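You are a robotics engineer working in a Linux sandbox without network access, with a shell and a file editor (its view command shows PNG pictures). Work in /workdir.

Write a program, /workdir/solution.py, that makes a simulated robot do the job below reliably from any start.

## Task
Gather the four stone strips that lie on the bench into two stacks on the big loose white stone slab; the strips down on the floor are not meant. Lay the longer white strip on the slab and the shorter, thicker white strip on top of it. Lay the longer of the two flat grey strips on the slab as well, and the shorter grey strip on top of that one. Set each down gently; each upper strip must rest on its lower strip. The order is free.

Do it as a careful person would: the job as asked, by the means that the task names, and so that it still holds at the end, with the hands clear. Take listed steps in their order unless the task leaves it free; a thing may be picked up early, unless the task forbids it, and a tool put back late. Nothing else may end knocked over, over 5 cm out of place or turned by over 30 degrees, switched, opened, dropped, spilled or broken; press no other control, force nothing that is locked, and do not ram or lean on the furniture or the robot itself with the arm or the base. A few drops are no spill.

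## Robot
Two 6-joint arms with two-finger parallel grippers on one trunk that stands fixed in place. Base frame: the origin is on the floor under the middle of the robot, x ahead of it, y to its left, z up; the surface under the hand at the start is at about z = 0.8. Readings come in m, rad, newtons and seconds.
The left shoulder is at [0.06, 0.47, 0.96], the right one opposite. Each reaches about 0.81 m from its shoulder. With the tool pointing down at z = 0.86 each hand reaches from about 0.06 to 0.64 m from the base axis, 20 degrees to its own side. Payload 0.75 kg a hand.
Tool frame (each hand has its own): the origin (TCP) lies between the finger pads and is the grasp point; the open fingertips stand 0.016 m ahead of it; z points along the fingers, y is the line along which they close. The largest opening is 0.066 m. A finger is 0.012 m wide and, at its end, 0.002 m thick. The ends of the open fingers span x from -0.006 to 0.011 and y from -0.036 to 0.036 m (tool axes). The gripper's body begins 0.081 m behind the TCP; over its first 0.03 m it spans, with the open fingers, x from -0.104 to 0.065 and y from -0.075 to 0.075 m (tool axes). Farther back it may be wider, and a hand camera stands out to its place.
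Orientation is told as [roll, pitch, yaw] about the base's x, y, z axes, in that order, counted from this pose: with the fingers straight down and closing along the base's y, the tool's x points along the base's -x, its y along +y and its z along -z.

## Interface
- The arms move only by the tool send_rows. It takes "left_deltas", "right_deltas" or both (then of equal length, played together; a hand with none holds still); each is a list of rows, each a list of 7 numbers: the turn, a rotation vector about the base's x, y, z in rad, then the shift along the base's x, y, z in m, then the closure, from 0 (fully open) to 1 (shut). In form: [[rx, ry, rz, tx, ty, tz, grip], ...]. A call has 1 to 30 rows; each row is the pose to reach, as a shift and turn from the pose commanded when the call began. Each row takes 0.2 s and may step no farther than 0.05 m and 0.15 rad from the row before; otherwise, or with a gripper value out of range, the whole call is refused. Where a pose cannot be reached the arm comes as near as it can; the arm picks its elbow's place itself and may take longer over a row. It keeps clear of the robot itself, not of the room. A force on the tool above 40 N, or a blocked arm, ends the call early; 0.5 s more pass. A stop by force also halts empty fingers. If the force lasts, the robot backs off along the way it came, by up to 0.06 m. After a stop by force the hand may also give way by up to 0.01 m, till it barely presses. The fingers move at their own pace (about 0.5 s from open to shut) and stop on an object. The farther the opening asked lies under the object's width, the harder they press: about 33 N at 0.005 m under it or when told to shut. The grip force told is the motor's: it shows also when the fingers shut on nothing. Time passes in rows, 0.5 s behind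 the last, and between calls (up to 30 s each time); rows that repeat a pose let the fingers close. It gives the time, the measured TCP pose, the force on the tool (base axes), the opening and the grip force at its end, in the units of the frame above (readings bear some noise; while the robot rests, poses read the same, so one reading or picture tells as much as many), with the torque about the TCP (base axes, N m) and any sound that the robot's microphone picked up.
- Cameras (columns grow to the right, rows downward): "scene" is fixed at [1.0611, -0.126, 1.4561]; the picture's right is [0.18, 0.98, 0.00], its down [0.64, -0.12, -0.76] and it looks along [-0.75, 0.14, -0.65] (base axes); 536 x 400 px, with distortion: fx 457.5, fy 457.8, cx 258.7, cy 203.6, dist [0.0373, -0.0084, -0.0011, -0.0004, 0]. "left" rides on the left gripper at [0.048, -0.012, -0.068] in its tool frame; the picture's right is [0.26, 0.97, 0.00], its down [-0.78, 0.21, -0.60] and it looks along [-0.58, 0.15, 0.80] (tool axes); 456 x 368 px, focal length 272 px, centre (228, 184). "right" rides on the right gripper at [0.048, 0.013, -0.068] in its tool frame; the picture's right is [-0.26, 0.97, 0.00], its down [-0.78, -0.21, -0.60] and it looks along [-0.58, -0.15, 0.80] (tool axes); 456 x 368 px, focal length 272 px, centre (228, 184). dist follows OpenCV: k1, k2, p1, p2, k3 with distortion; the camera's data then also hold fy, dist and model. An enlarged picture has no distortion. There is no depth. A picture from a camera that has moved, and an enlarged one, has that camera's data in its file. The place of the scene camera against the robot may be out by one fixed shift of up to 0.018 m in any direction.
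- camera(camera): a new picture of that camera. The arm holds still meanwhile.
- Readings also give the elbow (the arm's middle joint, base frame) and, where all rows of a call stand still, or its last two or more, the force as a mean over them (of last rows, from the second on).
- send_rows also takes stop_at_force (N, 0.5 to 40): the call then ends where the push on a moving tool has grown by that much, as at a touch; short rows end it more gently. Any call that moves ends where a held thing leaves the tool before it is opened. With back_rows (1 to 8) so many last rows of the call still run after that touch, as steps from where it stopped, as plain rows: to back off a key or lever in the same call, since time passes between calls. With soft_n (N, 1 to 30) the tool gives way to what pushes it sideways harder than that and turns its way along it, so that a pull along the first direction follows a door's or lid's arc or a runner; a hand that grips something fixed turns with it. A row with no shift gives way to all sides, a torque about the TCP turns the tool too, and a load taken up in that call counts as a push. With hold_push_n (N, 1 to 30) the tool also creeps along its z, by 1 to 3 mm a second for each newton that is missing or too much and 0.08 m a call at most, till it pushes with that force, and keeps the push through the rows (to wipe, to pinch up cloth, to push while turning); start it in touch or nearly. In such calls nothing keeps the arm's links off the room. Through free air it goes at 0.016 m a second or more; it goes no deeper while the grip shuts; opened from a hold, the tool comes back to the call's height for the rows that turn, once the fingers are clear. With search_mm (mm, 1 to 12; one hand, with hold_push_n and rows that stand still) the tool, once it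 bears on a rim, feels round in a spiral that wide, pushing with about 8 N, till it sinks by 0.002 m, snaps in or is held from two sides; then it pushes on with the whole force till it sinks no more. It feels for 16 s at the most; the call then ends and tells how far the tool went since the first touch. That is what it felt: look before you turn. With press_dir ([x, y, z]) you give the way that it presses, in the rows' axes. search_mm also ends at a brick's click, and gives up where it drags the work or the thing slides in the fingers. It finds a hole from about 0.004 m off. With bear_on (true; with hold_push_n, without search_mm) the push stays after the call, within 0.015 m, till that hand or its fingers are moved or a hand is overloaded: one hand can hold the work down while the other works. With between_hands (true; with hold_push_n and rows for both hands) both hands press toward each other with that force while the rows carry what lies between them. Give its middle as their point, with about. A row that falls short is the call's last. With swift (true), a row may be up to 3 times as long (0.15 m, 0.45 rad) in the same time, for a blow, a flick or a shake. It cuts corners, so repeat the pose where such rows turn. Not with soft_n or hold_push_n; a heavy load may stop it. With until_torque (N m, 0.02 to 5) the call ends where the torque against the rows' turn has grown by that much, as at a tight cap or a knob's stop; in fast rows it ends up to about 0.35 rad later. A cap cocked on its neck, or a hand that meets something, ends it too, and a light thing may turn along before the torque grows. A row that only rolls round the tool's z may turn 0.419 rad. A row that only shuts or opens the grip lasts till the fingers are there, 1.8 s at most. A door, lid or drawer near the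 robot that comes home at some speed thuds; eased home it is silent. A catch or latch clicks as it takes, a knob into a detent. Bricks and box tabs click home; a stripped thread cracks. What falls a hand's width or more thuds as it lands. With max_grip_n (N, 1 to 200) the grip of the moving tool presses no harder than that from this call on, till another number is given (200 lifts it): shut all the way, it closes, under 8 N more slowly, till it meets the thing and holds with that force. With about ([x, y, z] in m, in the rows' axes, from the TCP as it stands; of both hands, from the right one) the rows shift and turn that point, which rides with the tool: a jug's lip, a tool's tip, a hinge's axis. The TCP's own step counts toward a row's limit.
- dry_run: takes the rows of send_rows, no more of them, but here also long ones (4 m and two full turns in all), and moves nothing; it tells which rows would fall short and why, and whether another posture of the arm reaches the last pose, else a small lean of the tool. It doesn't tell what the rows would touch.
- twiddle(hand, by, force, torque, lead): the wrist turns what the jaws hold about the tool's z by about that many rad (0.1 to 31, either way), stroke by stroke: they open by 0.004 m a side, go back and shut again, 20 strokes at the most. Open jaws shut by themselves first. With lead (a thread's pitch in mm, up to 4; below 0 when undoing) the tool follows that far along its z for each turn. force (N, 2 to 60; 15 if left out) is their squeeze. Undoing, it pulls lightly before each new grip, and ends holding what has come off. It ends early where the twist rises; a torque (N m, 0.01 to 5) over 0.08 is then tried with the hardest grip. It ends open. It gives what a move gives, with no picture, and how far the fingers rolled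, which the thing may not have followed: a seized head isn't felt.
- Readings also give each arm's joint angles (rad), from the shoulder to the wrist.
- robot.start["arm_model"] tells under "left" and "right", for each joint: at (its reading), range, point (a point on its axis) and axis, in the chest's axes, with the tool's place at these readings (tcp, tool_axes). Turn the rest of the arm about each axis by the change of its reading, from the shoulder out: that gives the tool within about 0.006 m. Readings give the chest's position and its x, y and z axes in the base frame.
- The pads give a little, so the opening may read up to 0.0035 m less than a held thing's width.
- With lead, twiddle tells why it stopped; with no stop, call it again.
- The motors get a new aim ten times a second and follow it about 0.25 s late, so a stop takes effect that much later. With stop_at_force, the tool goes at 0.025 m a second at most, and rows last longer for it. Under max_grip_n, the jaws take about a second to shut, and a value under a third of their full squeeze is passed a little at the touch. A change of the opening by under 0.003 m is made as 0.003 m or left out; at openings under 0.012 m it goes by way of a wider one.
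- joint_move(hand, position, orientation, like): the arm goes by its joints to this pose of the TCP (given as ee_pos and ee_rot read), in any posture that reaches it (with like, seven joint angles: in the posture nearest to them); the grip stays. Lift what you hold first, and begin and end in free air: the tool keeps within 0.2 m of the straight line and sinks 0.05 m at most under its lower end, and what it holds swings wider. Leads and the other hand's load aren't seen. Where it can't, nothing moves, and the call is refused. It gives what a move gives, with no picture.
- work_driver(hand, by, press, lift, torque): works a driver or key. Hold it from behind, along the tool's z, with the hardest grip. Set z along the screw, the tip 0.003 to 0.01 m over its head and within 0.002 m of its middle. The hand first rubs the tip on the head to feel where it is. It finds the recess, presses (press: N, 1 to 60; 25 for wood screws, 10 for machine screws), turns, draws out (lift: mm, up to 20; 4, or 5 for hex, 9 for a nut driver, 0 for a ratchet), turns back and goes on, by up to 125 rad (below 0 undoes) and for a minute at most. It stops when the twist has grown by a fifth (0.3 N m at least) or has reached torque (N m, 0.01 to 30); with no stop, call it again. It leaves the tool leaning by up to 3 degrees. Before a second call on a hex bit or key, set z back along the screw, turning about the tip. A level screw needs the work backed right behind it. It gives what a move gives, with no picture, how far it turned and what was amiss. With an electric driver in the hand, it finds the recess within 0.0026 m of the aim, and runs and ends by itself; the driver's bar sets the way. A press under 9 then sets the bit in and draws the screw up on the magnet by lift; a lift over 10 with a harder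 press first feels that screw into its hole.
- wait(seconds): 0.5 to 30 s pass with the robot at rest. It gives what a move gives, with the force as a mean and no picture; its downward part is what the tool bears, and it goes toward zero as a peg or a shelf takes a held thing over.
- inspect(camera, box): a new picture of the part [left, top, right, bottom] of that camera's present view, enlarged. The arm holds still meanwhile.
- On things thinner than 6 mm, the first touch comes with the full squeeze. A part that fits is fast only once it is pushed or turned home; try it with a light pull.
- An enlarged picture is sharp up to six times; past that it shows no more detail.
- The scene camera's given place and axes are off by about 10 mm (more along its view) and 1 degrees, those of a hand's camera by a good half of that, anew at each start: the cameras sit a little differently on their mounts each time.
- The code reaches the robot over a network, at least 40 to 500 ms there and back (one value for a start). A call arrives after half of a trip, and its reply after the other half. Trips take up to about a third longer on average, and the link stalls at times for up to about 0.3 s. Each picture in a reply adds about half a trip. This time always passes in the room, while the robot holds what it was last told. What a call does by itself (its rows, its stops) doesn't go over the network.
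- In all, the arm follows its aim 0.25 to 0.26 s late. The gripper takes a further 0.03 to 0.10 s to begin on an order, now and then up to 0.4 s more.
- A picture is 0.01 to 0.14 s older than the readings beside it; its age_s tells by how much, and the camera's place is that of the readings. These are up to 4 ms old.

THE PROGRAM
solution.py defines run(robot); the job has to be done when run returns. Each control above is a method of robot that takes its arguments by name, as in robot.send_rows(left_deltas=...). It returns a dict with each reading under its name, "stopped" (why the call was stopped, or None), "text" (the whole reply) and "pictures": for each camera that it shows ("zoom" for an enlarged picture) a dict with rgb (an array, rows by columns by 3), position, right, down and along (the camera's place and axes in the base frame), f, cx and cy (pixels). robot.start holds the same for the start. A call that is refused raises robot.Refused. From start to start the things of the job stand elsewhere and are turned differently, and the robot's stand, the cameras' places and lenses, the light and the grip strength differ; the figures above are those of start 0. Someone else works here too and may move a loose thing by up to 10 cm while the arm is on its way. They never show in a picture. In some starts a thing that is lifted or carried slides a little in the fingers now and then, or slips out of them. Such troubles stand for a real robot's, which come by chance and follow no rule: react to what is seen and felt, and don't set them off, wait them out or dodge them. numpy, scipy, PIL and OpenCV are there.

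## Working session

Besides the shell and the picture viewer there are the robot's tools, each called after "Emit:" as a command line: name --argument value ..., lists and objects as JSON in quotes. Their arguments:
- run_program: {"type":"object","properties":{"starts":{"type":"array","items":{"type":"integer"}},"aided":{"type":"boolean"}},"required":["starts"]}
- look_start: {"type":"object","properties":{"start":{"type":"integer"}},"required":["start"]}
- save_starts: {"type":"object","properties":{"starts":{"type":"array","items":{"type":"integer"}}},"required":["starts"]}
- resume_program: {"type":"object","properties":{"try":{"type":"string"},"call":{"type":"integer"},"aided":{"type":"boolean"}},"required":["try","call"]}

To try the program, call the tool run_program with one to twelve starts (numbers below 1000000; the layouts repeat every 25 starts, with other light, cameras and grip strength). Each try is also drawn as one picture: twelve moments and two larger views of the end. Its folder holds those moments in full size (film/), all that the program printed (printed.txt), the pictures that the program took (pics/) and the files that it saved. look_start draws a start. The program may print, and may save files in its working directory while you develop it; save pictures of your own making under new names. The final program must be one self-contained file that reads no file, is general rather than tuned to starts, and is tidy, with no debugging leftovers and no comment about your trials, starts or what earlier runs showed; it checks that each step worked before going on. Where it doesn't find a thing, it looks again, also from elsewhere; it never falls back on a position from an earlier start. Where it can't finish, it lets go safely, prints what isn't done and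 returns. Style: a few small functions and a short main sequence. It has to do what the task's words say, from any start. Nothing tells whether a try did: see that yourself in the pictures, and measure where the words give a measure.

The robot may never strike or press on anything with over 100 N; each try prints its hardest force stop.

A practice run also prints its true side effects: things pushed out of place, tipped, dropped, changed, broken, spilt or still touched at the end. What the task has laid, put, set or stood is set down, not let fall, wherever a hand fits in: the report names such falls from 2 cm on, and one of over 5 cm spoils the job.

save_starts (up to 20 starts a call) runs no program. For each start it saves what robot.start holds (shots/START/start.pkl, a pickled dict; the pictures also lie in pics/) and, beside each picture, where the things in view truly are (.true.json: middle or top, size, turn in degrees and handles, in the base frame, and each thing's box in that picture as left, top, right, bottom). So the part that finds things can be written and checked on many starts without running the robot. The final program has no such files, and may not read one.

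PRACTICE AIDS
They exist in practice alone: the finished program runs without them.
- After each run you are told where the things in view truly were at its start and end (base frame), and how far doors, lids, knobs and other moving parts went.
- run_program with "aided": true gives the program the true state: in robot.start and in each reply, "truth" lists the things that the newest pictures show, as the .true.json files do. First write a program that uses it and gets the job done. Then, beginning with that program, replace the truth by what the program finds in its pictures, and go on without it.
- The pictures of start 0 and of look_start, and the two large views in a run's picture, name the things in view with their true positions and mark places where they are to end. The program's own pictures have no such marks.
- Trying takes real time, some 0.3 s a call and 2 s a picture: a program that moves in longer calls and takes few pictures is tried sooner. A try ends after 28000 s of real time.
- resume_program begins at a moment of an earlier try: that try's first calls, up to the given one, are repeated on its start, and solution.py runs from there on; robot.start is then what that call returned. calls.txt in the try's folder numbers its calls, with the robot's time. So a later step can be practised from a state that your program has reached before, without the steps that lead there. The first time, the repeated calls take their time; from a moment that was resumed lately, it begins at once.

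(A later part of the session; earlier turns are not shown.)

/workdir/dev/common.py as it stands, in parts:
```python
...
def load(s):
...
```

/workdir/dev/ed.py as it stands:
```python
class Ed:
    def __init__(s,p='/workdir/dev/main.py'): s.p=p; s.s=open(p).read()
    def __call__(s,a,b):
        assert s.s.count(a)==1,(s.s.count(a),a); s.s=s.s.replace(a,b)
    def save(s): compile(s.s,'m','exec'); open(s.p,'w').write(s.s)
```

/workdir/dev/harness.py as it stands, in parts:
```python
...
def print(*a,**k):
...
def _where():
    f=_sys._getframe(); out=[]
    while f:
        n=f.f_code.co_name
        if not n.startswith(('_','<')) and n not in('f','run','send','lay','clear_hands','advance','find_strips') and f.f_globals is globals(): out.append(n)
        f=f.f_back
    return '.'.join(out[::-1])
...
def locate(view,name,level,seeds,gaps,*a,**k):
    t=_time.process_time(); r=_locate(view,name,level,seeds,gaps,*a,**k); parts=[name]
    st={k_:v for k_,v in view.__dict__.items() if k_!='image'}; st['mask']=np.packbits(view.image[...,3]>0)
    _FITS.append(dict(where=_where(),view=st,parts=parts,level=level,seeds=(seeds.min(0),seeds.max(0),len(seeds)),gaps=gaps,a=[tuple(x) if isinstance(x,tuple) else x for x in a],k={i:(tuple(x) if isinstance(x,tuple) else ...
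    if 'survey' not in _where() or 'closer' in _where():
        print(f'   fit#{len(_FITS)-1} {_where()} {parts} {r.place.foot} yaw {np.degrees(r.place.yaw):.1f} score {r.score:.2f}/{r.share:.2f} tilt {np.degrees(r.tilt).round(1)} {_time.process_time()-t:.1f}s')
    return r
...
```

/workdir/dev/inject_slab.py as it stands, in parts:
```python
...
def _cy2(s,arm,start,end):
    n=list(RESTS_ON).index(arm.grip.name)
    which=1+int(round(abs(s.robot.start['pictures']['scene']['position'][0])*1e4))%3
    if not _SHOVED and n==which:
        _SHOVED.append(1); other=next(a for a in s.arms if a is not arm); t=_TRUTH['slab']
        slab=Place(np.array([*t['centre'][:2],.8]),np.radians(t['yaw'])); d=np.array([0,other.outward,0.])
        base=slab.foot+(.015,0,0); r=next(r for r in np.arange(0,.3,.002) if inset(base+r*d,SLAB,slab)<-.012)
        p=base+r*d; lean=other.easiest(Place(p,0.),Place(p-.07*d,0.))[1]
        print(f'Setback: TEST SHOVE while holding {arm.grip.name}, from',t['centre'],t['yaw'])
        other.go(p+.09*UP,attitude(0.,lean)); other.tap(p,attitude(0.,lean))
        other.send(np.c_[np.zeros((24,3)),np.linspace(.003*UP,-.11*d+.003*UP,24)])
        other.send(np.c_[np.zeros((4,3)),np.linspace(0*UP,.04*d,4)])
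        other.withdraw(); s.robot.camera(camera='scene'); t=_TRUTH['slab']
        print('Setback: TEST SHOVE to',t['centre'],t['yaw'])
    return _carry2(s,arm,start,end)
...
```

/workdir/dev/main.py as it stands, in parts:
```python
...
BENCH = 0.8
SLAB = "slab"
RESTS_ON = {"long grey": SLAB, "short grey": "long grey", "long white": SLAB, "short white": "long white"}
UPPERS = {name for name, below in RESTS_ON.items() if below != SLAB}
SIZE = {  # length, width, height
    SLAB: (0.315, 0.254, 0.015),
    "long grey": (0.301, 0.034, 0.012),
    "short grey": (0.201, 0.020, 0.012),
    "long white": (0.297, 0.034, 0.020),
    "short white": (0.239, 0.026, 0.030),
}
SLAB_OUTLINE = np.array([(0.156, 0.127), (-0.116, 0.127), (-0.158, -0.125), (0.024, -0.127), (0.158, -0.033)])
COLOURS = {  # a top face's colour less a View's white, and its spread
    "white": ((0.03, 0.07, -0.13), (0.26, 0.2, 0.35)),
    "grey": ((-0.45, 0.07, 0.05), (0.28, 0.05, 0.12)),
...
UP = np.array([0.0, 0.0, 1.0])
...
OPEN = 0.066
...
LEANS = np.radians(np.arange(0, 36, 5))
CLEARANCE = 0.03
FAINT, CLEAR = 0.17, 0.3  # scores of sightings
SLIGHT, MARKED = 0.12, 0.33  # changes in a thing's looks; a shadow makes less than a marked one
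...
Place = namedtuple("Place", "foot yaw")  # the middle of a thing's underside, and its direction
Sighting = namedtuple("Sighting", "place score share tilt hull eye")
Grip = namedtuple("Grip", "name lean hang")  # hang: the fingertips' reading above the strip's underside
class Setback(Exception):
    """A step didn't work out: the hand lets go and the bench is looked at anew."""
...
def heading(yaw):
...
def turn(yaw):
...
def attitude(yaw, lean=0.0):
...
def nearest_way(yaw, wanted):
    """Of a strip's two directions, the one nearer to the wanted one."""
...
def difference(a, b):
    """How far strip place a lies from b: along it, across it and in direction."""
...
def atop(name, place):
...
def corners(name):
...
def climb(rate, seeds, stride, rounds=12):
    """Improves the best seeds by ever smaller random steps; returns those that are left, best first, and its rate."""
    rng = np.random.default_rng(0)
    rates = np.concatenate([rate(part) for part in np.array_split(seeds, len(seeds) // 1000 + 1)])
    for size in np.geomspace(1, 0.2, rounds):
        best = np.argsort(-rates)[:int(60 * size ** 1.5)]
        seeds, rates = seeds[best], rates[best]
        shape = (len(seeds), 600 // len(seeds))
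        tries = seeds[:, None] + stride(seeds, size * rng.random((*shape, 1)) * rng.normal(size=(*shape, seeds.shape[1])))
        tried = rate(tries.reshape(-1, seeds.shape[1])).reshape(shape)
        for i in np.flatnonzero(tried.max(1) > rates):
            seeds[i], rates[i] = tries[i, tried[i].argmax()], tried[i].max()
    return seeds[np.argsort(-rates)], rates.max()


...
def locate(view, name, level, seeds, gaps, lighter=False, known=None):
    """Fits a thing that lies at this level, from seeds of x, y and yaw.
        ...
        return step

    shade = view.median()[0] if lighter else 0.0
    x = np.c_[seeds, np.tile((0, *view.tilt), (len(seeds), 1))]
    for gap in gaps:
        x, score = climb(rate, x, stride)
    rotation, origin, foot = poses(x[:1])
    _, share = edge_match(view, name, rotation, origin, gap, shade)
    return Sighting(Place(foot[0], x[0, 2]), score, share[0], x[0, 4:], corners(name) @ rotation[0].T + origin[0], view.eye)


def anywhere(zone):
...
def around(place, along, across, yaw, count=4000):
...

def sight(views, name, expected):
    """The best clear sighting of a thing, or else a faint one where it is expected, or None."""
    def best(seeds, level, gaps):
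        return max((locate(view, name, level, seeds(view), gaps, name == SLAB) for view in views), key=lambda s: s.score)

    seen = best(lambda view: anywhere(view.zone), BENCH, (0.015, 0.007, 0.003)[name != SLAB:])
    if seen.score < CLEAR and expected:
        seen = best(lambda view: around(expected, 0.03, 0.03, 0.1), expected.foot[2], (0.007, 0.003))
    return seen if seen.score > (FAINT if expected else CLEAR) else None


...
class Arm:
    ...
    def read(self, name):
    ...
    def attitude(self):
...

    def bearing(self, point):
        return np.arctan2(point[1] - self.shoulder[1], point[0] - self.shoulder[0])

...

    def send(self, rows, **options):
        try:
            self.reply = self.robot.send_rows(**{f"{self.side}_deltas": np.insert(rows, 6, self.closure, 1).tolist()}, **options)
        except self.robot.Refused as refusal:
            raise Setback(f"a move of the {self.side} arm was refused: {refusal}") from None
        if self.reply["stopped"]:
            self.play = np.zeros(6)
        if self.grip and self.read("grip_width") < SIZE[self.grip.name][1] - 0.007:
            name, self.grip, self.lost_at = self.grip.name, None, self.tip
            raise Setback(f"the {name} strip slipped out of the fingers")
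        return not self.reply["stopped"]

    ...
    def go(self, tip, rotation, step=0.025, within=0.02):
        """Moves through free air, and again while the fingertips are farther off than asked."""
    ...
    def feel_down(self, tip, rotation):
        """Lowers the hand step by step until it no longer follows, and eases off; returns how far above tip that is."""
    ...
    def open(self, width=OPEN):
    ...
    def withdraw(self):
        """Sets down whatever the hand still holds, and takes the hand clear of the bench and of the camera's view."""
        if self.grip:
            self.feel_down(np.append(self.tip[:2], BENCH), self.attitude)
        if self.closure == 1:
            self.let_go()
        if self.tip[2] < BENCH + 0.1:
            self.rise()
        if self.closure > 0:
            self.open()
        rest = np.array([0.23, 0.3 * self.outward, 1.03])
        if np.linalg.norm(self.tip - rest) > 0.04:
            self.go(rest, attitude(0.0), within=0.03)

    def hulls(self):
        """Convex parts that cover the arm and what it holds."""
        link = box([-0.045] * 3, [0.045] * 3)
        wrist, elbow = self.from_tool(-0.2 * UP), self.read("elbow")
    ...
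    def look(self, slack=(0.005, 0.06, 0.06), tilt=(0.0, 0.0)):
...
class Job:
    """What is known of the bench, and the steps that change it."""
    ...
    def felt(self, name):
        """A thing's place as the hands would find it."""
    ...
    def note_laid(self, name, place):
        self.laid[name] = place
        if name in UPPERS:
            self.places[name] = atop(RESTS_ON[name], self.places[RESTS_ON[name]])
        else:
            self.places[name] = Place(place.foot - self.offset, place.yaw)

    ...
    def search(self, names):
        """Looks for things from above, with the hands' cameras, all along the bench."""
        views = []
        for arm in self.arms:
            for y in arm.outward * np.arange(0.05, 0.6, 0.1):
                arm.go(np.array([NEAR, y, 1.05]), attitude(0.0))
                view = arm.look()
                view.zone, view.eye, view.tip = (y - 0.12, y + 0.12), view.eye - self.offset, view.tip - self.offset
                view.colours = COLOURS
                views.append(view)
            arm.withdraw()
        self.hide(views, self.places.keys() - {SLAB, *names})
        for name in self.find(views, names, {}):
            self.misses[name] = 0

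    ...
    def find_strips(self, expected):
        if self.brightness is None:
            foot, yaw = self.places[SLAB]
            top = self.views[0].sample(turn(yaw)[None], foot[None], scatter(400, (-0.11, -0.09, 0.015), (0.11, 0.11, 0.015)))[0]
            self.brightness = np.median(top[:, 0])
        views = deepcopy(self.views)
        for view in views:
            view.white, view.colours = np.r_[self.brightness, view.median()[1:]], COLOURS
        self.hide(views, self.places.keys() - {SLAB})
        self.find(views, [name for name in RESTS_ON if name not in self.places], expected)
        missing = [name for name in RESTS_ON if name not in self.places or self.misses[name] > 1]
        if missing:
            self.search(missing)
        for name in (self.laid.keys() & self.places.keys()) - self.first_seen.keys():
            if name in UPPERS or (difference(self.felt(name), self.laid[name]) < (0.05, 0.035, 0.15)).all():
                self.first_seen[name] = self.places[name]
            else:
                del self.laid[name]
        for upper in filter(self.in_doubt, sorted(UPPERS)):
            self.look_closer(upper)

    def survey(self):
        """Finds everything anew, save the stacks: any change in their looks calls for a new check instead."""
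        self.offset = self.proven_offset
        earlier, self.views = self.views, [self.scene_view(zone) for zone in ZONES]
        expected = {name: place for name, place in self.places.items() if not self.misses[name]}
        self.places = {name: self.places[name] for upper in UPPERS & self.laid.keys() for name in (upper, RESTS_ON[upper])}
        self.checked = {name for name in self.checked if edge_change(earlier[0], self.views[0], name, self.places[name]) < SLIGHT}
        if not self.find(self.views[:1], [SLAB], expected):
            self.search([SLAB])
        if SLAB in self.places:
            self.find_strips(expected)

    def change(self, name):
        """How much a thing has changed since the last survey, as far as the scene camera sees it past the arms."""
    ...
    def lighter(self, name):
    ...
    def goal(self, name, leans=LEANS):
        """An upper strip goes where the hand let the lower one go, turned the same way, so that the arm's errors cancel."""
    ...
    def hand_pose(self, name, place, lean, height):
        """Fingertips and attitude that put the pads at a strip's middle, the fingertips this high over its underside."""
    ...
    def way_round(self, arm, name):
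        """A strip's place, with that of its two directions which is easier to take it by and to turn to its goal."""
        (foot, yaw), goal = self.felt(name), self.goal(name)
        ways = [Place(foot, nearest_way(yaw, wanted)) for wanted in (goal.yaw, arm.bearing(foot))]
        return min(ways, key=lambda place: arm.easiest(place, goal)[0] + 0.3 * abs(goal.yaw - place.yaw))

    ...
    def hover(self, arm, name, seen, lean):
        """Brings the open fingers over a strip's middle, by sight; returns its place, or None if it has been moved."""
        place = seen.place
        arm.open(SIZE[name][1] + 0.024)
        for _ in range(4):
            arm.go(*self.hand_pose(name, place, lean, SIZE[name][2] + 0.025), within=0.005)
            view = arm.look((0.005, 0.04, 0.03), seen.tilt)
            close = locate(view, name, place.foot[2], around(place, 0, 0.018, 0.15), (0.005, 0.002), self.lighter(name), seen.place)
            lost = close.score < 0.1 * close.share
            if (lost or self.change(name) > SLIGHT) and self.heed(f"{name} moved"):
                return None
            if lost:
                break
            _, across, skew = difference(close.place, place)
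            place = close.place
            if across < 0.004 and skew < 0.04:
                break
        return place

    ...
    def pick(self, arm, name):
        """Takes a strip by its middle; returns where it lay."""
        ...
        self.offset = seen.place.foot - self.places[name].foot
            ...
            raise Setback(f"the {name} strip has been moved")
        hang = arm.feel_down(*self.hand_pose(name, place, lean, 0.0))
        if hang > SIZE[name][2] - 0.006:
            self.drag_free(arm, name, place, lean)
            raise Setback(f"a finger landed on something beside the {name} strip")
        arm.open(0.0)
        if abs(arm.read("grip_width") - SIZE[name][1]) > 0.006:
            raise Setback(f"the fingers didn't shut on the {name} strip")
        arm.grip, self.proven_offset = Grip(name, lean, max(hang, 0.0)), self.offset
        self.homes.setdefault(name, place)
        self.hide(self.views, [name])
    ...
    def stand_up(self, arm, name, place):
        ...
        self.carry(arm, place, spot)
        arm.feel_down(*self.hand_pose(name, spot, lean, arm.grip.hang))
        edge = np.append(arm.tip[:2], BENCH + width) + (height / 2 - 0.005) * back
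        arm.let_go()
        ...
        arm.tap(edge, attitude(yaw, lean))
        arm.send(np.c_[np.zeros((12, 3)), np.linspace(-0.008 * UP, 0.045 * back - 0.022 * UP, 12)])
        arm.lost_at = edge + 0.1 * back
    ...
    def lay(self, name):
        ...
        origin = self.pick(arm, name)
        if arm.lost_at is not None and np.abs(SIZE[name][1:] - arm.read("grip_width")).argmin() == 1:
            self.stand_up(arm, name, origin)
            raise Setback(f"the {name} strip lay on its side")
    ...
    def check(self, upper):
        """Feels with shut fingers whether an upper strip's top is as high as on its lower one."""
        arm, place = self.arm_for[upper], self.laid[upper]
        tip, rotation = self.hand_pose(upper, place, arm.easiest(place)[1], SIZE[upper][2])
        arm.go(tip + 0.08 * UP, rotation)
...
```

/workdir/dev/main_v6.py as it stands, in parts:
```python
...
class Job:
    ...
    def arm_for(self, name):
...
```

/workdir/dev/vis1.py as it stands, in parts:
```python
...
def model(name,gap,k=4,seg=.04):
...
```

```bash
cd /workdir/dev; cat > t34.py <<'E'
import pickle,glob,numpy as np,collections
from main import *
np.set_printoptions(suppress=True,linewidth=220,precision=4)
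W=collections.defaultdict(list); S=[]
import re
for d in sorted(glob.glob('../runs/02[0-4]_*')):
    try: L,F=pickle.load(open(d+'/log.pkl','rb'))
    except Exception: continue
    for i,(n,w,kw,r) in enumerate(L[:-1]):
        if w=='pick.open' and n=='send_rows' and L[i+1][1].startswith(('carry','stand_up')):
            side='left' if 'left_deltas' in kw else 'right'; W[round(r[side+'_grip_width']*1e4)].append(d[8:])
    P=[(Place(*f['place']),f['score']) for f in F if f['parts'][0]=='slab']
    for (a,_),(b,s) in zip(P,P[1:]): S.append((np.abs(corners(SLAB)@(turn(a.yaw)-turn(b.yaw)).T+a.foot-b.foot).max(),s,d[8:]))
print({k:len(v) for k,v in sorted(W.items())})
print(len(S),np.percentile([s[0] for s in S],(50,90,99,100)),[(round(float(a),3),round(float(b),2),c) for a,b,c in sorted(S)[-8:]])
E
python t34.py; cat resume.py
```

```text
{191: 5, 192: 4, 193: 14, 194: 9, 195: 6, 196: 7, 239: 1, 255: 1, 256: 7, 257: 15, 258: 20, 259: 8, 260: 2, 266: 1, 289: 2, 296: 1, 297: 4, 299: 1, 335: 5, 336: 32, 337: 19, 338: 23, 339: 24, 340: 2, 341: 2, 347: 1, 348: 1, 350: 1}
378 [0.0005 0.0028 0.0151 0.0236] [(0.007, 0.42, '023_start175'), (0.007, 0.35, '023_start176'), (0.011, 0.33, '023_start183'), (0.013, 0.39, '023_start183'), (0.021, 0.29, '023_start183'), (0.021, 0.29, '023_start183'), (0.023, 0.25, '023_start183'), (0.024, 0.26, '023_start183')]

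# ---- practice only: begins from a moment of an earlier try
import json as _json
_run2=run
def run(robot):
    class R:
        Refused=robot.Refused
        def __getattr__(s,n): return getattr(robot,n)
    r=R(); r.start=dict(robot.start); r.start.update(robot.camera(camera='scene')); r.start.setdefault('arm_model',_json.loads('{"left": {"at": [0.89186, 0.22096, 0.0, 1.40063, 0.0, 1.53222, 0.88959], "range": [[-3.05433, 3.05433], [-1.81514, 1.22173], [0.0, 0.0], [0.03491, 3.10669], [-3.05433, 3.05433], [-1.8326, 2.19911], [-3.05433, 3.05433]], "point": [[0.06, 0.47, -0.048], [0.06, 0.47, 0.0], [0.06, 0.47, 0.0], [0.1378, 0.3736, 0.2796], [0.2632, 0.2181, 0.2695], [0.3259, 0.1404, 0.2644], [0.3251, 0.1414, 0.1596]], "axis": [[0.0, 0.0, -1.0], [0.7783, 0.6279, 0.0], [0.0, 0.0, 0.0], [0.7783, 0.6279, 0.0], [-0.6271, 0.7773, 0.0509], [0.7783, 0.6279, 0.0001], [0.0077, -0.0096, 0.9999]], "slides": [false, false, false, false, false, false, false], "tcp": [0.3245, 0.1423, 0.0646], "tool_axes": [[-1.0, 0.0015, 0.0069], [0.0015, 1.0, 0.0096], [-0.0069, 0.0096, -0.9999]]}, "right": {"at": [0.89029, 0.21328, 0.0, 1.32156, 0.00105, 1.61513, 0.8882], "range": [[-3.05433, 3.05433], [-1.81514, 1.22173], [0.0, 0.0], [0.03491, 3.10669], [-3.05433, 3.05433], [-1.8326, 2.19911], [-3.05433, 3.05433]], "point": [[0.06, -0.47, -0.0481], [0.06, -0.47, 0.0], [0.06, -0.47, 0.0], [0.1366, -0.3754, 0.2806], [0.2623, -0.22, 0.2878], [0.3252, -0.1424, 0.2914], [0.3246, -0.143, 0.1866]], "axis": [[0.0, 0.0, 1.0], [-0.7773, 0.6292, 0.0], [0.0, 0.0, 0.0], [-0.7773, 0.6292, 0.0], [0.6288, 0.7768, 0.0359], [-0.7773, 0.6291, 0.001], [-0.0061, -0.006, -1.0]], "slides": [false, false, false, false, false, false, false], "tcp": [0.3241, -0.1436, 0.0916], "tool_axes": [[-1.0, -0.0014, 0.0053], [-0.0014, 1.0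, -0.006], [-0.0053, -0.006, -1.0]]}}')); r.start.setdefault('chest position',[0,0,.96])
    _run2(r)
```

```bash
cd /workdir/dev; python - <<'E'
from ed import Ed
rep=Ed()
rep("""    "short white": (0.239, 0.026, 0.030),
}
""","""    "short white": (0.239, 0.026, 0.030),
    "rolled short grey": (0.201, 0.012, 0.020),
    "rolled short white": (0.239, 0.030, 0.026),
}
""")
rep("""Sighting = namedtuple("Sighting", "place score share tilt hull eye")""","""Sighting = namedtuple("Sighting", "name place score share tilt hull eye")""")
rep("""    return Sighting(Place(foot[0], x[0, 2]), score, share[0], x[0, 4:], corners(name) @ rotation[0].T + origin[0], view.eye)
""","""    hull = corners(name) @ rotation[0].T + origin[0]
    return Sighting(name, Place(foot[0], x[0, 2]), score, share[0], x[0, 4:], hull, view.eye)
""")
# arm: shapes, unfolding
rep("""    def bearing(self, point):
""","""    def shapes(self, name):
        \"\"\"The ways in which a strip may lie: after a slip, a narrow one may have rolled onto its side.\"\"\"
        return [name, f"rolled {name}"] if name in UPPERS and self.lost_at is not None else [name]

    def bearing(self, point):
""")
rep("""        if np.linalg.norm(self.tip - rest) > 0.04:
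            self.go(rest, attitude(0.0), within=0.03)
""","""        try:
            if np.linalg.norm(self.tip - rest) > 0.04:
                self.go(rest, attitude(0.0), within=0.03)
        except Setback:
            self.call("joint_move", hand=self.side, position=rest.tolist(), orientation=[0, 0, 0], like=self.model["at"])
""")
rep("""    def send(self, rows, **options):
        try:
            self.reply = self.robot.send_rows(**{f"{self.side}_deltas": np.insert(rows, 6, self.closure, 1).tolist()}, **options)
        except self.robot.Refused as refusal:
            raise Setback(f"a move of the {self.side} arm was refused: {refusal}") from None
""","""    def call(self, control, **arguments):
        try:
            self.reply = getattr(self.robot, control)(**arguments)
        except self.robot.Refused as refusal:
            raise Setback(f"a move of the {self.side} arm was refused: {refusal}") from None

    def send(self, rows, **options):
        self.call("send_rows", **{f"{self.side}_deltas": np.insert(rows, 6, self.closure, 1).tolist()}, **options)
""")
# stacks ride on the slab
rep("""            self.places[name] = atop(RESTS_ON[name], self.places[RESTS_ON[name]])
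""","""            self.places[name] = self.first_seen[name] = atop(RESTS_ON[name], self.places[RESTS_ON[name]])
""")
rep("""            if name in UPPERS or (difference(self.felt(name), self.laid[name]) < (0.05, 0.035, 0.15)).all():""","""            if (difference(self.felt(name), self.laid[name]) < (0.05, 0.035, 0.15)).all():""")
rep("""    def survey(self):
""","""    def follow_slab(self, then, now):
        \"\"\"If the slab has been moved, the stacks have gone along with it.\"\"\"
        if np.abs(corners(SLAB) @ (turn(now.yaw) - turn(then.yaw)).T + now.foot - then.foot).max() > 0.03:
            for name in self.places.keys() - {SLAB}:
                foot, yaw = self.places[name]
                self.places[name] = Place(now.foot + turn(now.yaw - then.yaw) @ (foot - then.foot), yaw + now.yaw - then.yaw)
            self.checked.clear()

    def survey(self):
""")
rep("""        if SLAB in self.places:
            self.find_strips(expected)
""","""        if SLAB in self.places:
            self.follow_slab(expected.get(SLAB, self.places[SLAB]), self.places[SLAB])
            self.find_strips(expected)
""")
rep("""        arm, place = self.arm_for[upper], self.laid[upper]
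""","""        arm, place = self.arm_for[upper], self.felt(upper)
""")
# wrist limit
rep("""        ways = [Place(foot, nearest_way(yaw, wanted)) for wanted in (goal.yaw, arm.bearing(foot))]
""","""        yaws = [nearest_way(yaw, wanted) for wanted in (goal.yaw, arm.bearing(foot))]
        ways = [Place(foot, way) for way in yaws if abs(way - arm.bearing(foot)) < WRIST_ROLL]
""")
rep("""CLEARANCE = 0.03
""","""WRIST_ROLL = 2.5
CLEARANCE = 0.03
""")
# rolled shapes in the pick
rep("""        view = arm.look()
        seen = locate(view, name, place.foot[2], around(place, 0.06, 0.065, 0.15, 28000), (0.007, 0.003), self.lighter(name))
""","""        view, seeds = arm.look(), around(place, 0.06, 0.065, 0.15, 28000)
        seen = best(locate(view, shape, place.foot[2], seeds, (0.007, 0.003), self.lighter(name)) for shape in arm.shapes(name))
""")
rep("""def sight(views, name, expected):
    \"\"\"The best clear sighting of a thing, or else a faint one where it is expected, or None.\"\"\"
    def best(seeds, level, gaps):
        return max((locate(view, name, level, seeds(view), gaps, name == SLAB) for view in views), key=lambda s: s.score)

    seen = best(lambda view: anywhere(view.zone), BENCH, (0.015, 0.007, 0.003)[name != SLAB:])
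    if seen.score < CLEAR and expected:
        seen = best(lambda view: around(expected, 0.03, 0.03, 0.1), expected.foot[2], (0.007, 0.003))
""","""def best(sightings):
    return max(sightings, key=lambda seen: seen.score)


def sight(views, name, expected):
    \"\"\"The best clear sighting of a thing, or else a faint one where it is expected, or None.\"\"\"
    gaps = (0.015, 0.007, 0.003) if name == SLAB else (0.007, 0.003)
    seen = best(locate(view, name, BENCH, anywhere(view.zone), gaps, name == SLAB) for view in views)
    if seen.score < CLEAR and expected:
        seeds = around(expected, 0.03, 0.03, 0.1)
        seen = best(locate(view, name, expected.foot[2], seeds, gaps[-2:], name == SLAB) for view in views)
""")
rep("""        best = np.argsort(-rates)[:int(60 * size ** 1.5)]
        seeds, rates = seeds[best], rates[best]
""","""        kept = np.argsort(-rates)[:int(60 * size ** 1.5)]
        seeds, rates = seeds[kept], rates[kept]
""")
rep("""        place = seen.place
        arm.open(SIZE[name][1] + 0.024)
        for _ in range(4):
            arm.go(*self.hand_pose(name, place, lean, SIZE[name][2] + 0.025), within=0.005)
            view = arm.look((0.005, 0.04, 0.03), seen.tilt)
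            close = locate(view, name, place.foot[2], around(place, 0, 0.018, 0.15), (0.005, 0.002), self.lighter(name), seen.place)
""","""        shape, place = seen.name, seen.place
        arm.open(SIZE[shape][1] + 0.024)
        for _ in range(4):
            arm.go(*self.hand_pose(shape, place, lean, SIZE[shape][2] + 0.025), within=0.005)
            view = arm.look((0.005, 0.04, 0.03), seen.tilt)
            close = locate(view, shape, place.foot[2], around(place, 0, 0.018, 0.15), (0.005, 0.002), self.lighter(name), seen.place)
""")
rep("""        hang = arm.feel_down(*self.hand_pose(name, place, lean, 0.0))
        if hang > SIZE[name][2] - 0.006:
""","""        hang = arm.feel_down(*self.hand_pose(seen.name, place, lean, 0.0))
        if hang > SIZE[seen.name][2] - 0.006:
""")
rep("""        if abs(arm.read("grip_width") - SIZE[name][1]) > 0.006:
            raise Setback(f"the fingers didn't shut on the {name} strip")
        arm.grip, self.proven_offset = Grip(name, lean, max(hang, 0.0)), self.offset
""","""        misfit, shape = min((abs(arm.read("grip_width") - SIZE[shape][1]), shape) for shape in arm.shapes(name))
        if misfit > 0.0035:
            raise Setback(f"the fingers didn't shut on the {name} strip")
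        arm.grip, self.proven_offset = Grip(shape, lean, max(hang, 0.0)), self.offset
""")
rep("""        arm.feel_down(*self.hand_pose(name, spot, lean, arm.grip.hang))
""","""        arm.feel_down(*self.hand_pose(arm.grip.name, spot, lean, arm.grip.hang))
""")
rep("""np.linspace(-0.008 * UP, 0.045 * back - 0.022 * UP, 12)""","""np.linspace(-0.008 * UP, 1.7 * width * back - (width - 0.004) * UP, 12)""")
rep("""        if arm.lost_at is not None and np.abs(SIZE[name][1:] - arm.read("grip_width")).argmin() == 1:
""","""        if arm.grip.name != name:
""")
rep.save()
E
sed -i "s/t=_time.process_time(); r=_locate(view,name,level,seeds,gaps,\*a,\*\*k); parts=\[name\]/t=_time.process_time(); r=_locate(view,name,level,seeds,gaps,*a,**k); parts=[name]/; s/n not in('f','run','send','lay'/n not in('f','run','call','best','send','lay'/" harness.py
sed -i "s/n=list(RESTS_ON).index(arm.grip.name)/n=list(RESTS_ON).index(arm.grip.name.replace('rolled ',''))/" inject_slab.py
cat > inject_roll.py <<'E'

# ---- practice only: lets the short grey strip go over the edge of the long one
_carry3=Job.carry; _ROLLED=set()
def _cy3(s,arm,start,end):
    name=arm.grip.name
    if name in _ROLLED or name not in WHICH: return _carry3(s,arm,start,end)
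    _ROLLED.add(name); left=heading(end.yaw+np.pi/2); side=np.sign((start.foot-end.foot)@left)
    k=int(round(abs(s.robot.start['pictures']['scene']['position'][0])*1e4))%4
    _carry3(s,arm,start,Place(end.foot+side*(.019+.002*k)*left,end.yaw))
    print(f'Setback: TEST DROP of {name} {19+2*k} mm aside')
    arm.grip=None; arm.lost_at=arm.tip; arm.open(OPEN); arm.open(0.0); raise Setback(f'the {name} strip slipped out of the fingers')
Job.carry=_cy3
E
(cat main.py harness.py inject_roll.py; echo "WHICH=UPPERS") > ../solution.py; python -c "import main"
```

```text
(no output)
```

Emit:
run_program --starts '[211,212,213,214,215,216]' --aided true

```text
start 211: the program ran to its end; ended at 600 s after 352 calls; force stops 1, the hardest at 48 N; side effects: strip tipped; picture: runs/027_start211/film.png
truly, at the start (base frame, m): stone strip middle [0.4, 0.25, 0.81], turned -180.0 degrees; white stone slab middle [0.404, -0.061, 0.807], turned 179.0 degrees; stone strip middle [0.303, 0.428, 0.815], turned -73.0 degrees; broken stone strip middle [0.363, -0.263, 0.806], turned 5.0 degrees; broken stone strip middle [0.331, -0.418, 0.806], turned -107.0 degrees; spanner middle [0.615, 0.15, 0.804], turned 94.0 degrees; rubber stamp middle [0.4, -0.49, 0.839], turned 90.0 degrees; bench scale tare button middle [0.684, 0.095, 0.819], slid to -0.0 (shut 0.0, open 0.002)
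truly, at the end (base frame, m): stone strip middle [0.381, 0.016, 0.825], turned -174.0 degrees; white stone slab middle [0.404, -0.061, 0.807], turned 179.0 degrees; stone strip middle [0.382, 0.017, 0.85], turned 5.0 degrees; broken stone strip middle [0.376, -0.136, 0.821], turned -10.0 degrees; broken stone strip middle [0.374, -0.135, 0.833], turned 170.0 degrees; rubber stamp middle [0.4, -0.49, 0.839], turned 90.0 degrees; ink pad middle [0.54, -0.46, 0.808], turned 90.0 degrees
truly, parts that move: bench scale tare button slides from 0 (shut) to 2 (open) mm: -0 at the start, -0 to -0 on the way, -0 at the end; spray bottle trigger turns from 0 (shut) to 20 (open) degrees: -0 at the start, -0 to -0 on the way, -0 at the end
17 Setback: the long grey strip has been moved.
83 Setback: TEST DROP of short grey 19 mm aside
85 Setback: the short grey strip slipped out of the fingers.
150 Setback: the short grey strip lay on its side.
278 Setback: TEST DROP of short white 19 mm aside
280 Setback: the short white strip slipped out of the fingers.

start 212: the program ran to its end; ended at 575 s after 352 calls; force stops 0; side effects: broken strip tipped; picture: runs/027_start212/film.png
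truly, at the start (base frame, m): stone strip middle [0.393, 0.185, 0.81], turned 1.0 degrees; white stone slab middle [0.391, -0.02, 0.807], turned -7.0 degrees; stone strip middle [0.517, 0.335, 0.815], turned 174.0 degrees; broken stone strip middle [0.377, -0.227, 0.806], turned -168.0 degrees; broken stone strip middle [0.358, -0.343, 0.806], turned -17.0 degrees; spanner middle [0.665, 0.15, 0.804], turned 94.0 degrees; rubber stamp middle [0.45, -0.49, 0.839], turned 90.0 degrees; bench scale tare button middle [0.734, 0.095, 0.819], slid to -0.0 (shut 0.0, open 0.002)
truly, at the end (base frame, m): stone strip middle [0.392, 0.04, 0.825], turned 9.0 degrees; white stone slab middle [0.391, -0.02, 0.807], turned -7.0 degrees; stone strip middle [0.388, 0.038, 0.85], turned -172.0 degrees; broken stone strip middle [0.374, -0.096, 0.821], turned -171.0 degrees; broken stone strip middle [0.372, -0.096, 0.833], turned 9.0 degrees; rubber stamp middle [0.45, -0.49, 0.839], turned 90.0 degrees
truly, parts that move: bench scale tare button slides from 0 (shut) to 2 (open) mm: -0 at the start, -0 to -0 on the way, -0 at the end
65 Setback: TEST DROP of short grey 21 mm aside
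67 Setback: the short grey strip slipped out of the fingers.
192 Setback: TEST DROP of short white 21 mm aside
194 Setback: the short white strip slipped out of the fingers.
230 Setback: a finger landed on something beside the short white strip.
291 Setback: the short white strip lay on its side.

start 213: the program ran to its end; ended at 624 s after 399 calls; force stops 0; side effects: broken strip tipped; picture: runs/027_start213/film.png
truly, at the start (base frame, m): stone strip middle [0.356, 0.327, 0.81], turned 175.0 degrees; white stone slab middle [0.375, 0.102, 0.807], turned -10.0 degrees; stone strip middle [0.412, 0.441, 0.815], turned 12.0 degrees; broken stone strip middle [0.434, -0.182, 0.806], turned -167.0 degrees; broken stone strip middle [0.321, -0.289, 0.806], turned -160.0 degrees; batch card middle [0.67, -0.1, 0.801], turned 90.0 degrees; spanner middle [0.615, 0.2, 0.804], turned 94.0 degrees; rubber stamp middle [0.4, -0.44, 0.839], turned 90.0 degrees; marble offcut middle [0.701, 0.027, 0.805], turned 64.0 degrees
truly, at the end (base frame, m): stone strip middle [0.377, 0.132, 0.825], turned -164.0 degrees; white stone slab middle [0.375, 0.103, 0.807], turned -10.0 degrees; stone strip middle [0.38, 0.134, 0.85], turned 16.0 degrees; broken stone strip middle [0.354, 0.029, 0.821], turned -167.0 degrees; broken stone strip middle [0.355, 0.03, 0.833], turned -168.0 degrees; rubber stamp middle [0.4, -0.44, 0.839], turned 90.0 degrees; ink pad middle [0.54, -0.41, 0.808], turned 90.0 degrees
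truly, parts that move: bench scale tare button slides from 0 (shut) to 2 (open) mm: -0 at the start, -0 to -0 on the way, -0 at the end
79 Setback: TEST DROP of short grey 21 mm aside
81 Setback: the short grey strip slipped out of the fingers.
115 Setback: the short grey strip slipped out of the fingers.
245 Setback: TEST DROP of short white 21 mm aside
247 Setback: the short white strip slipped out of the fingers.
282 Setback: a finger landed on something beside the short white strip.
334 Setback: the short white strip lay on its side.

start 214: the program ran to its end; ended at 1041 s after 650 calls; force stops 0; side effects: none; picture: runs/027_start214/film.png
truly, at the start (base frame, m): stone strip middle [0.447, 0.231, 0.81], turned 173.0 degrees; white stone slab middle [0.394, -0.061, 0.807], turned 1.0 degrees; stone strip middle [0.368, 0.324, 0.815], turned 165.0 degrees; broken stone strip middle [0.393, -0.272, 0.806], turned 4.0 degrees; broken stone strip middle [0.382, -0.426, 0.806], turned -146.0 degrees; spanner middle [0.665, 0.1, 0.804], turned 94.0 degrees; bench scale tare button middle [0.734, 0.045, 0.819], slid to -0.0 (shut 0.0, open 0.002)
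truly, at the end (base frame, m): stone strip middle [0.407, 0.023, 0.825], turned 152.0 degrees; white stone slab middle [0.394, -0.062, 0.807], turned 1.0 degrees; stone strip middle [0.472, -0.014, 0.85], turned 152.0 degrees; broken stone strip middle [0.382, -0.098, 0.821], turned -13.0 degrees; broken stone strip middle [0.38, -0.106, 0.833], turned 167.0 degrees; rubber stamp middle [0.45, -0.54, 0.839], turned 90.0 degrees
truly, parts that move: bench scale tare button slides from 0 (shut) to 2 (open) mm: -0 at the start, -0 to -0 on the way, -0 at the end; spray bottle trigger turns from 0 (shut) to 20 (open) degrees: -0 at the start, -0 to -0 on the way, -0 at the end
79 Setback: TEST DROP of short grey 23 mm aside
81 Setback: the short grey strip slipped out of the fingers.
135 Setback: the short grey strip isn't on the long grey strip.
231 Setback: the short grey strip lay on its side.
361 Setback: TEST DROP of short white 23 mm aside
363 Setback: the short white strip slipped out of the fingers.
423 Setback: the short white strip lay on its side.
433 Setback: the short white strip isn't where it was seen.
440 Setback: the short white strip isn't where it was seen.
530 Setback: the place for the short white strip has changed.

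start 215: the program ran to its end; ended at 590 s after 367 calls; force stops 0; side effects: broken strip tipped; picture: runs/027_start215/film.png
truly, at the start (base frame, m): stone strip middle [0.389, 0.321, 0.81], turned -166.0 degrees; white stone slab middle [0.432, 0.117, 0.807], turned 178.0 degrees; stone strip middle [0.457, 0.414, 0.815], turned 179.0 degrees; broken stone strip middle [0.402, -0.174, 0.806], turned -5.0 degrees; broken stone strip middle [0.358, -0.297, 0.806], turned -176.0 degrees; spanner middle [0.665, 0.2, 0.804], turned 94.0 degrees; finished tile middle [0.59, 0.56, 0.805], turned 91.0 degrees; rubber stamp middle [0.45, -0.44, 0.839], turned 90.0 degrees; spray bottle middle [0.78, 0.39, 0.935], turned -100.0 degrees; batch card middle [0.72, -0.1, 0.801], turned 90.0 degrees; bench scale tare button middle [0.734, 0.145, 0.819], slid to -0.0 (shut 0.0, open 0.002)
truly, at the end (base frame, m): stone strip middle [0.416, 0.157, 0.825], turned -147.0 degrees; white stone slab middle [0.432, 0.117, 0.807], turned 178.0 degrees; stone strip middle [0.408, 0.157, 0.85], turned -148.0 degrees; broken stone strip middle [0.378, 0.057, 0.821], turned 31.0 degrees; broken stone strip middle [0.379, 0.057, 0.833], turned -148.0 degrees; rubber stamp middle [0.45, -0.44, 0.839], turned 90.0 degrees
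truly, parts that move: bench scale tare button slides from 0 (shut) to 2 (open) mm: -0 at the start, -0 to -0 on the way, -0 at the end
68 Setback: TEST DROP of short grey 23 mm aside
70 Setback: the short grey strip slipped out of the fingers.
205 Setback: TEST DROP of short white 23 mm aside
207 Setback: the short white strip slipped out of the fingers.
240 Setback: the fingers didn't shut on the short white strip.
298 Setback: the short white strip lay on its side.

start 216: the program ran to its end; ended at 975 s after 505 calls; force stops 0; side effects: none; picture: runs/027_start216/film.png
truly, at the start (base frame, m): stone strip middle [0.52, 0.292, 0.81], turned -4.0 degrees; white stone slab middle [0.496, 0.08, 0.807], turned -14.0 degrees; stone strip middle [0.408, 0.442, 0.815], turned -43.0 degrees; broken stone strip middle [0.58, -0.161, 0.806], turned 2.0 degrees; broken stone strip middle [0.428, -0.309, 0.806], turned -80.0 degrees; rubber stamp middle [0.5, -0.44, 0.839], turned 90.0 degrees
truly, at the end (base frame, m): stone strip middle [0.467, 0.121, 0.825], turned 17.0 degrees; white stone slab middle [0.496, 0.08, 0.807], turned -14.0 degrees; stone strip middle [0.456, 0.132, 0.85], turned 18.0 degrees; broken stone strip middle [0.419, 0.026, 0.821], turned 14.0 degrees; broken stone strip middle [0.424, 0.028, 0.833], turned -165.0 degrees; rubber stamp middle [0.5, -0.44, 0.839], turned 90.0 degrees
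truly, parts that move: bench scale tare button slides from 0 (shut) to 2 (open) mm: -0 at the start, -0 to -0 on the way, -0 at the end
82 Setback: TEST DROP of short grey 19 mm aside
84 Setback: the short grey strip slipped out of the fingers.
152 Setback: the short grey strip isn't on the long grey strip.
215 Setback: the short grey strip lay on its side.
269 Setback: the short grey strip lay on its side.
284 Setback: the short grey strip has been moved.
336 Setback: the short grey strip lay on its side.
477 Setback: TEST DROP of short white 19 mm aside
479 Setback: the short white strip slipped out of the fingers.
```

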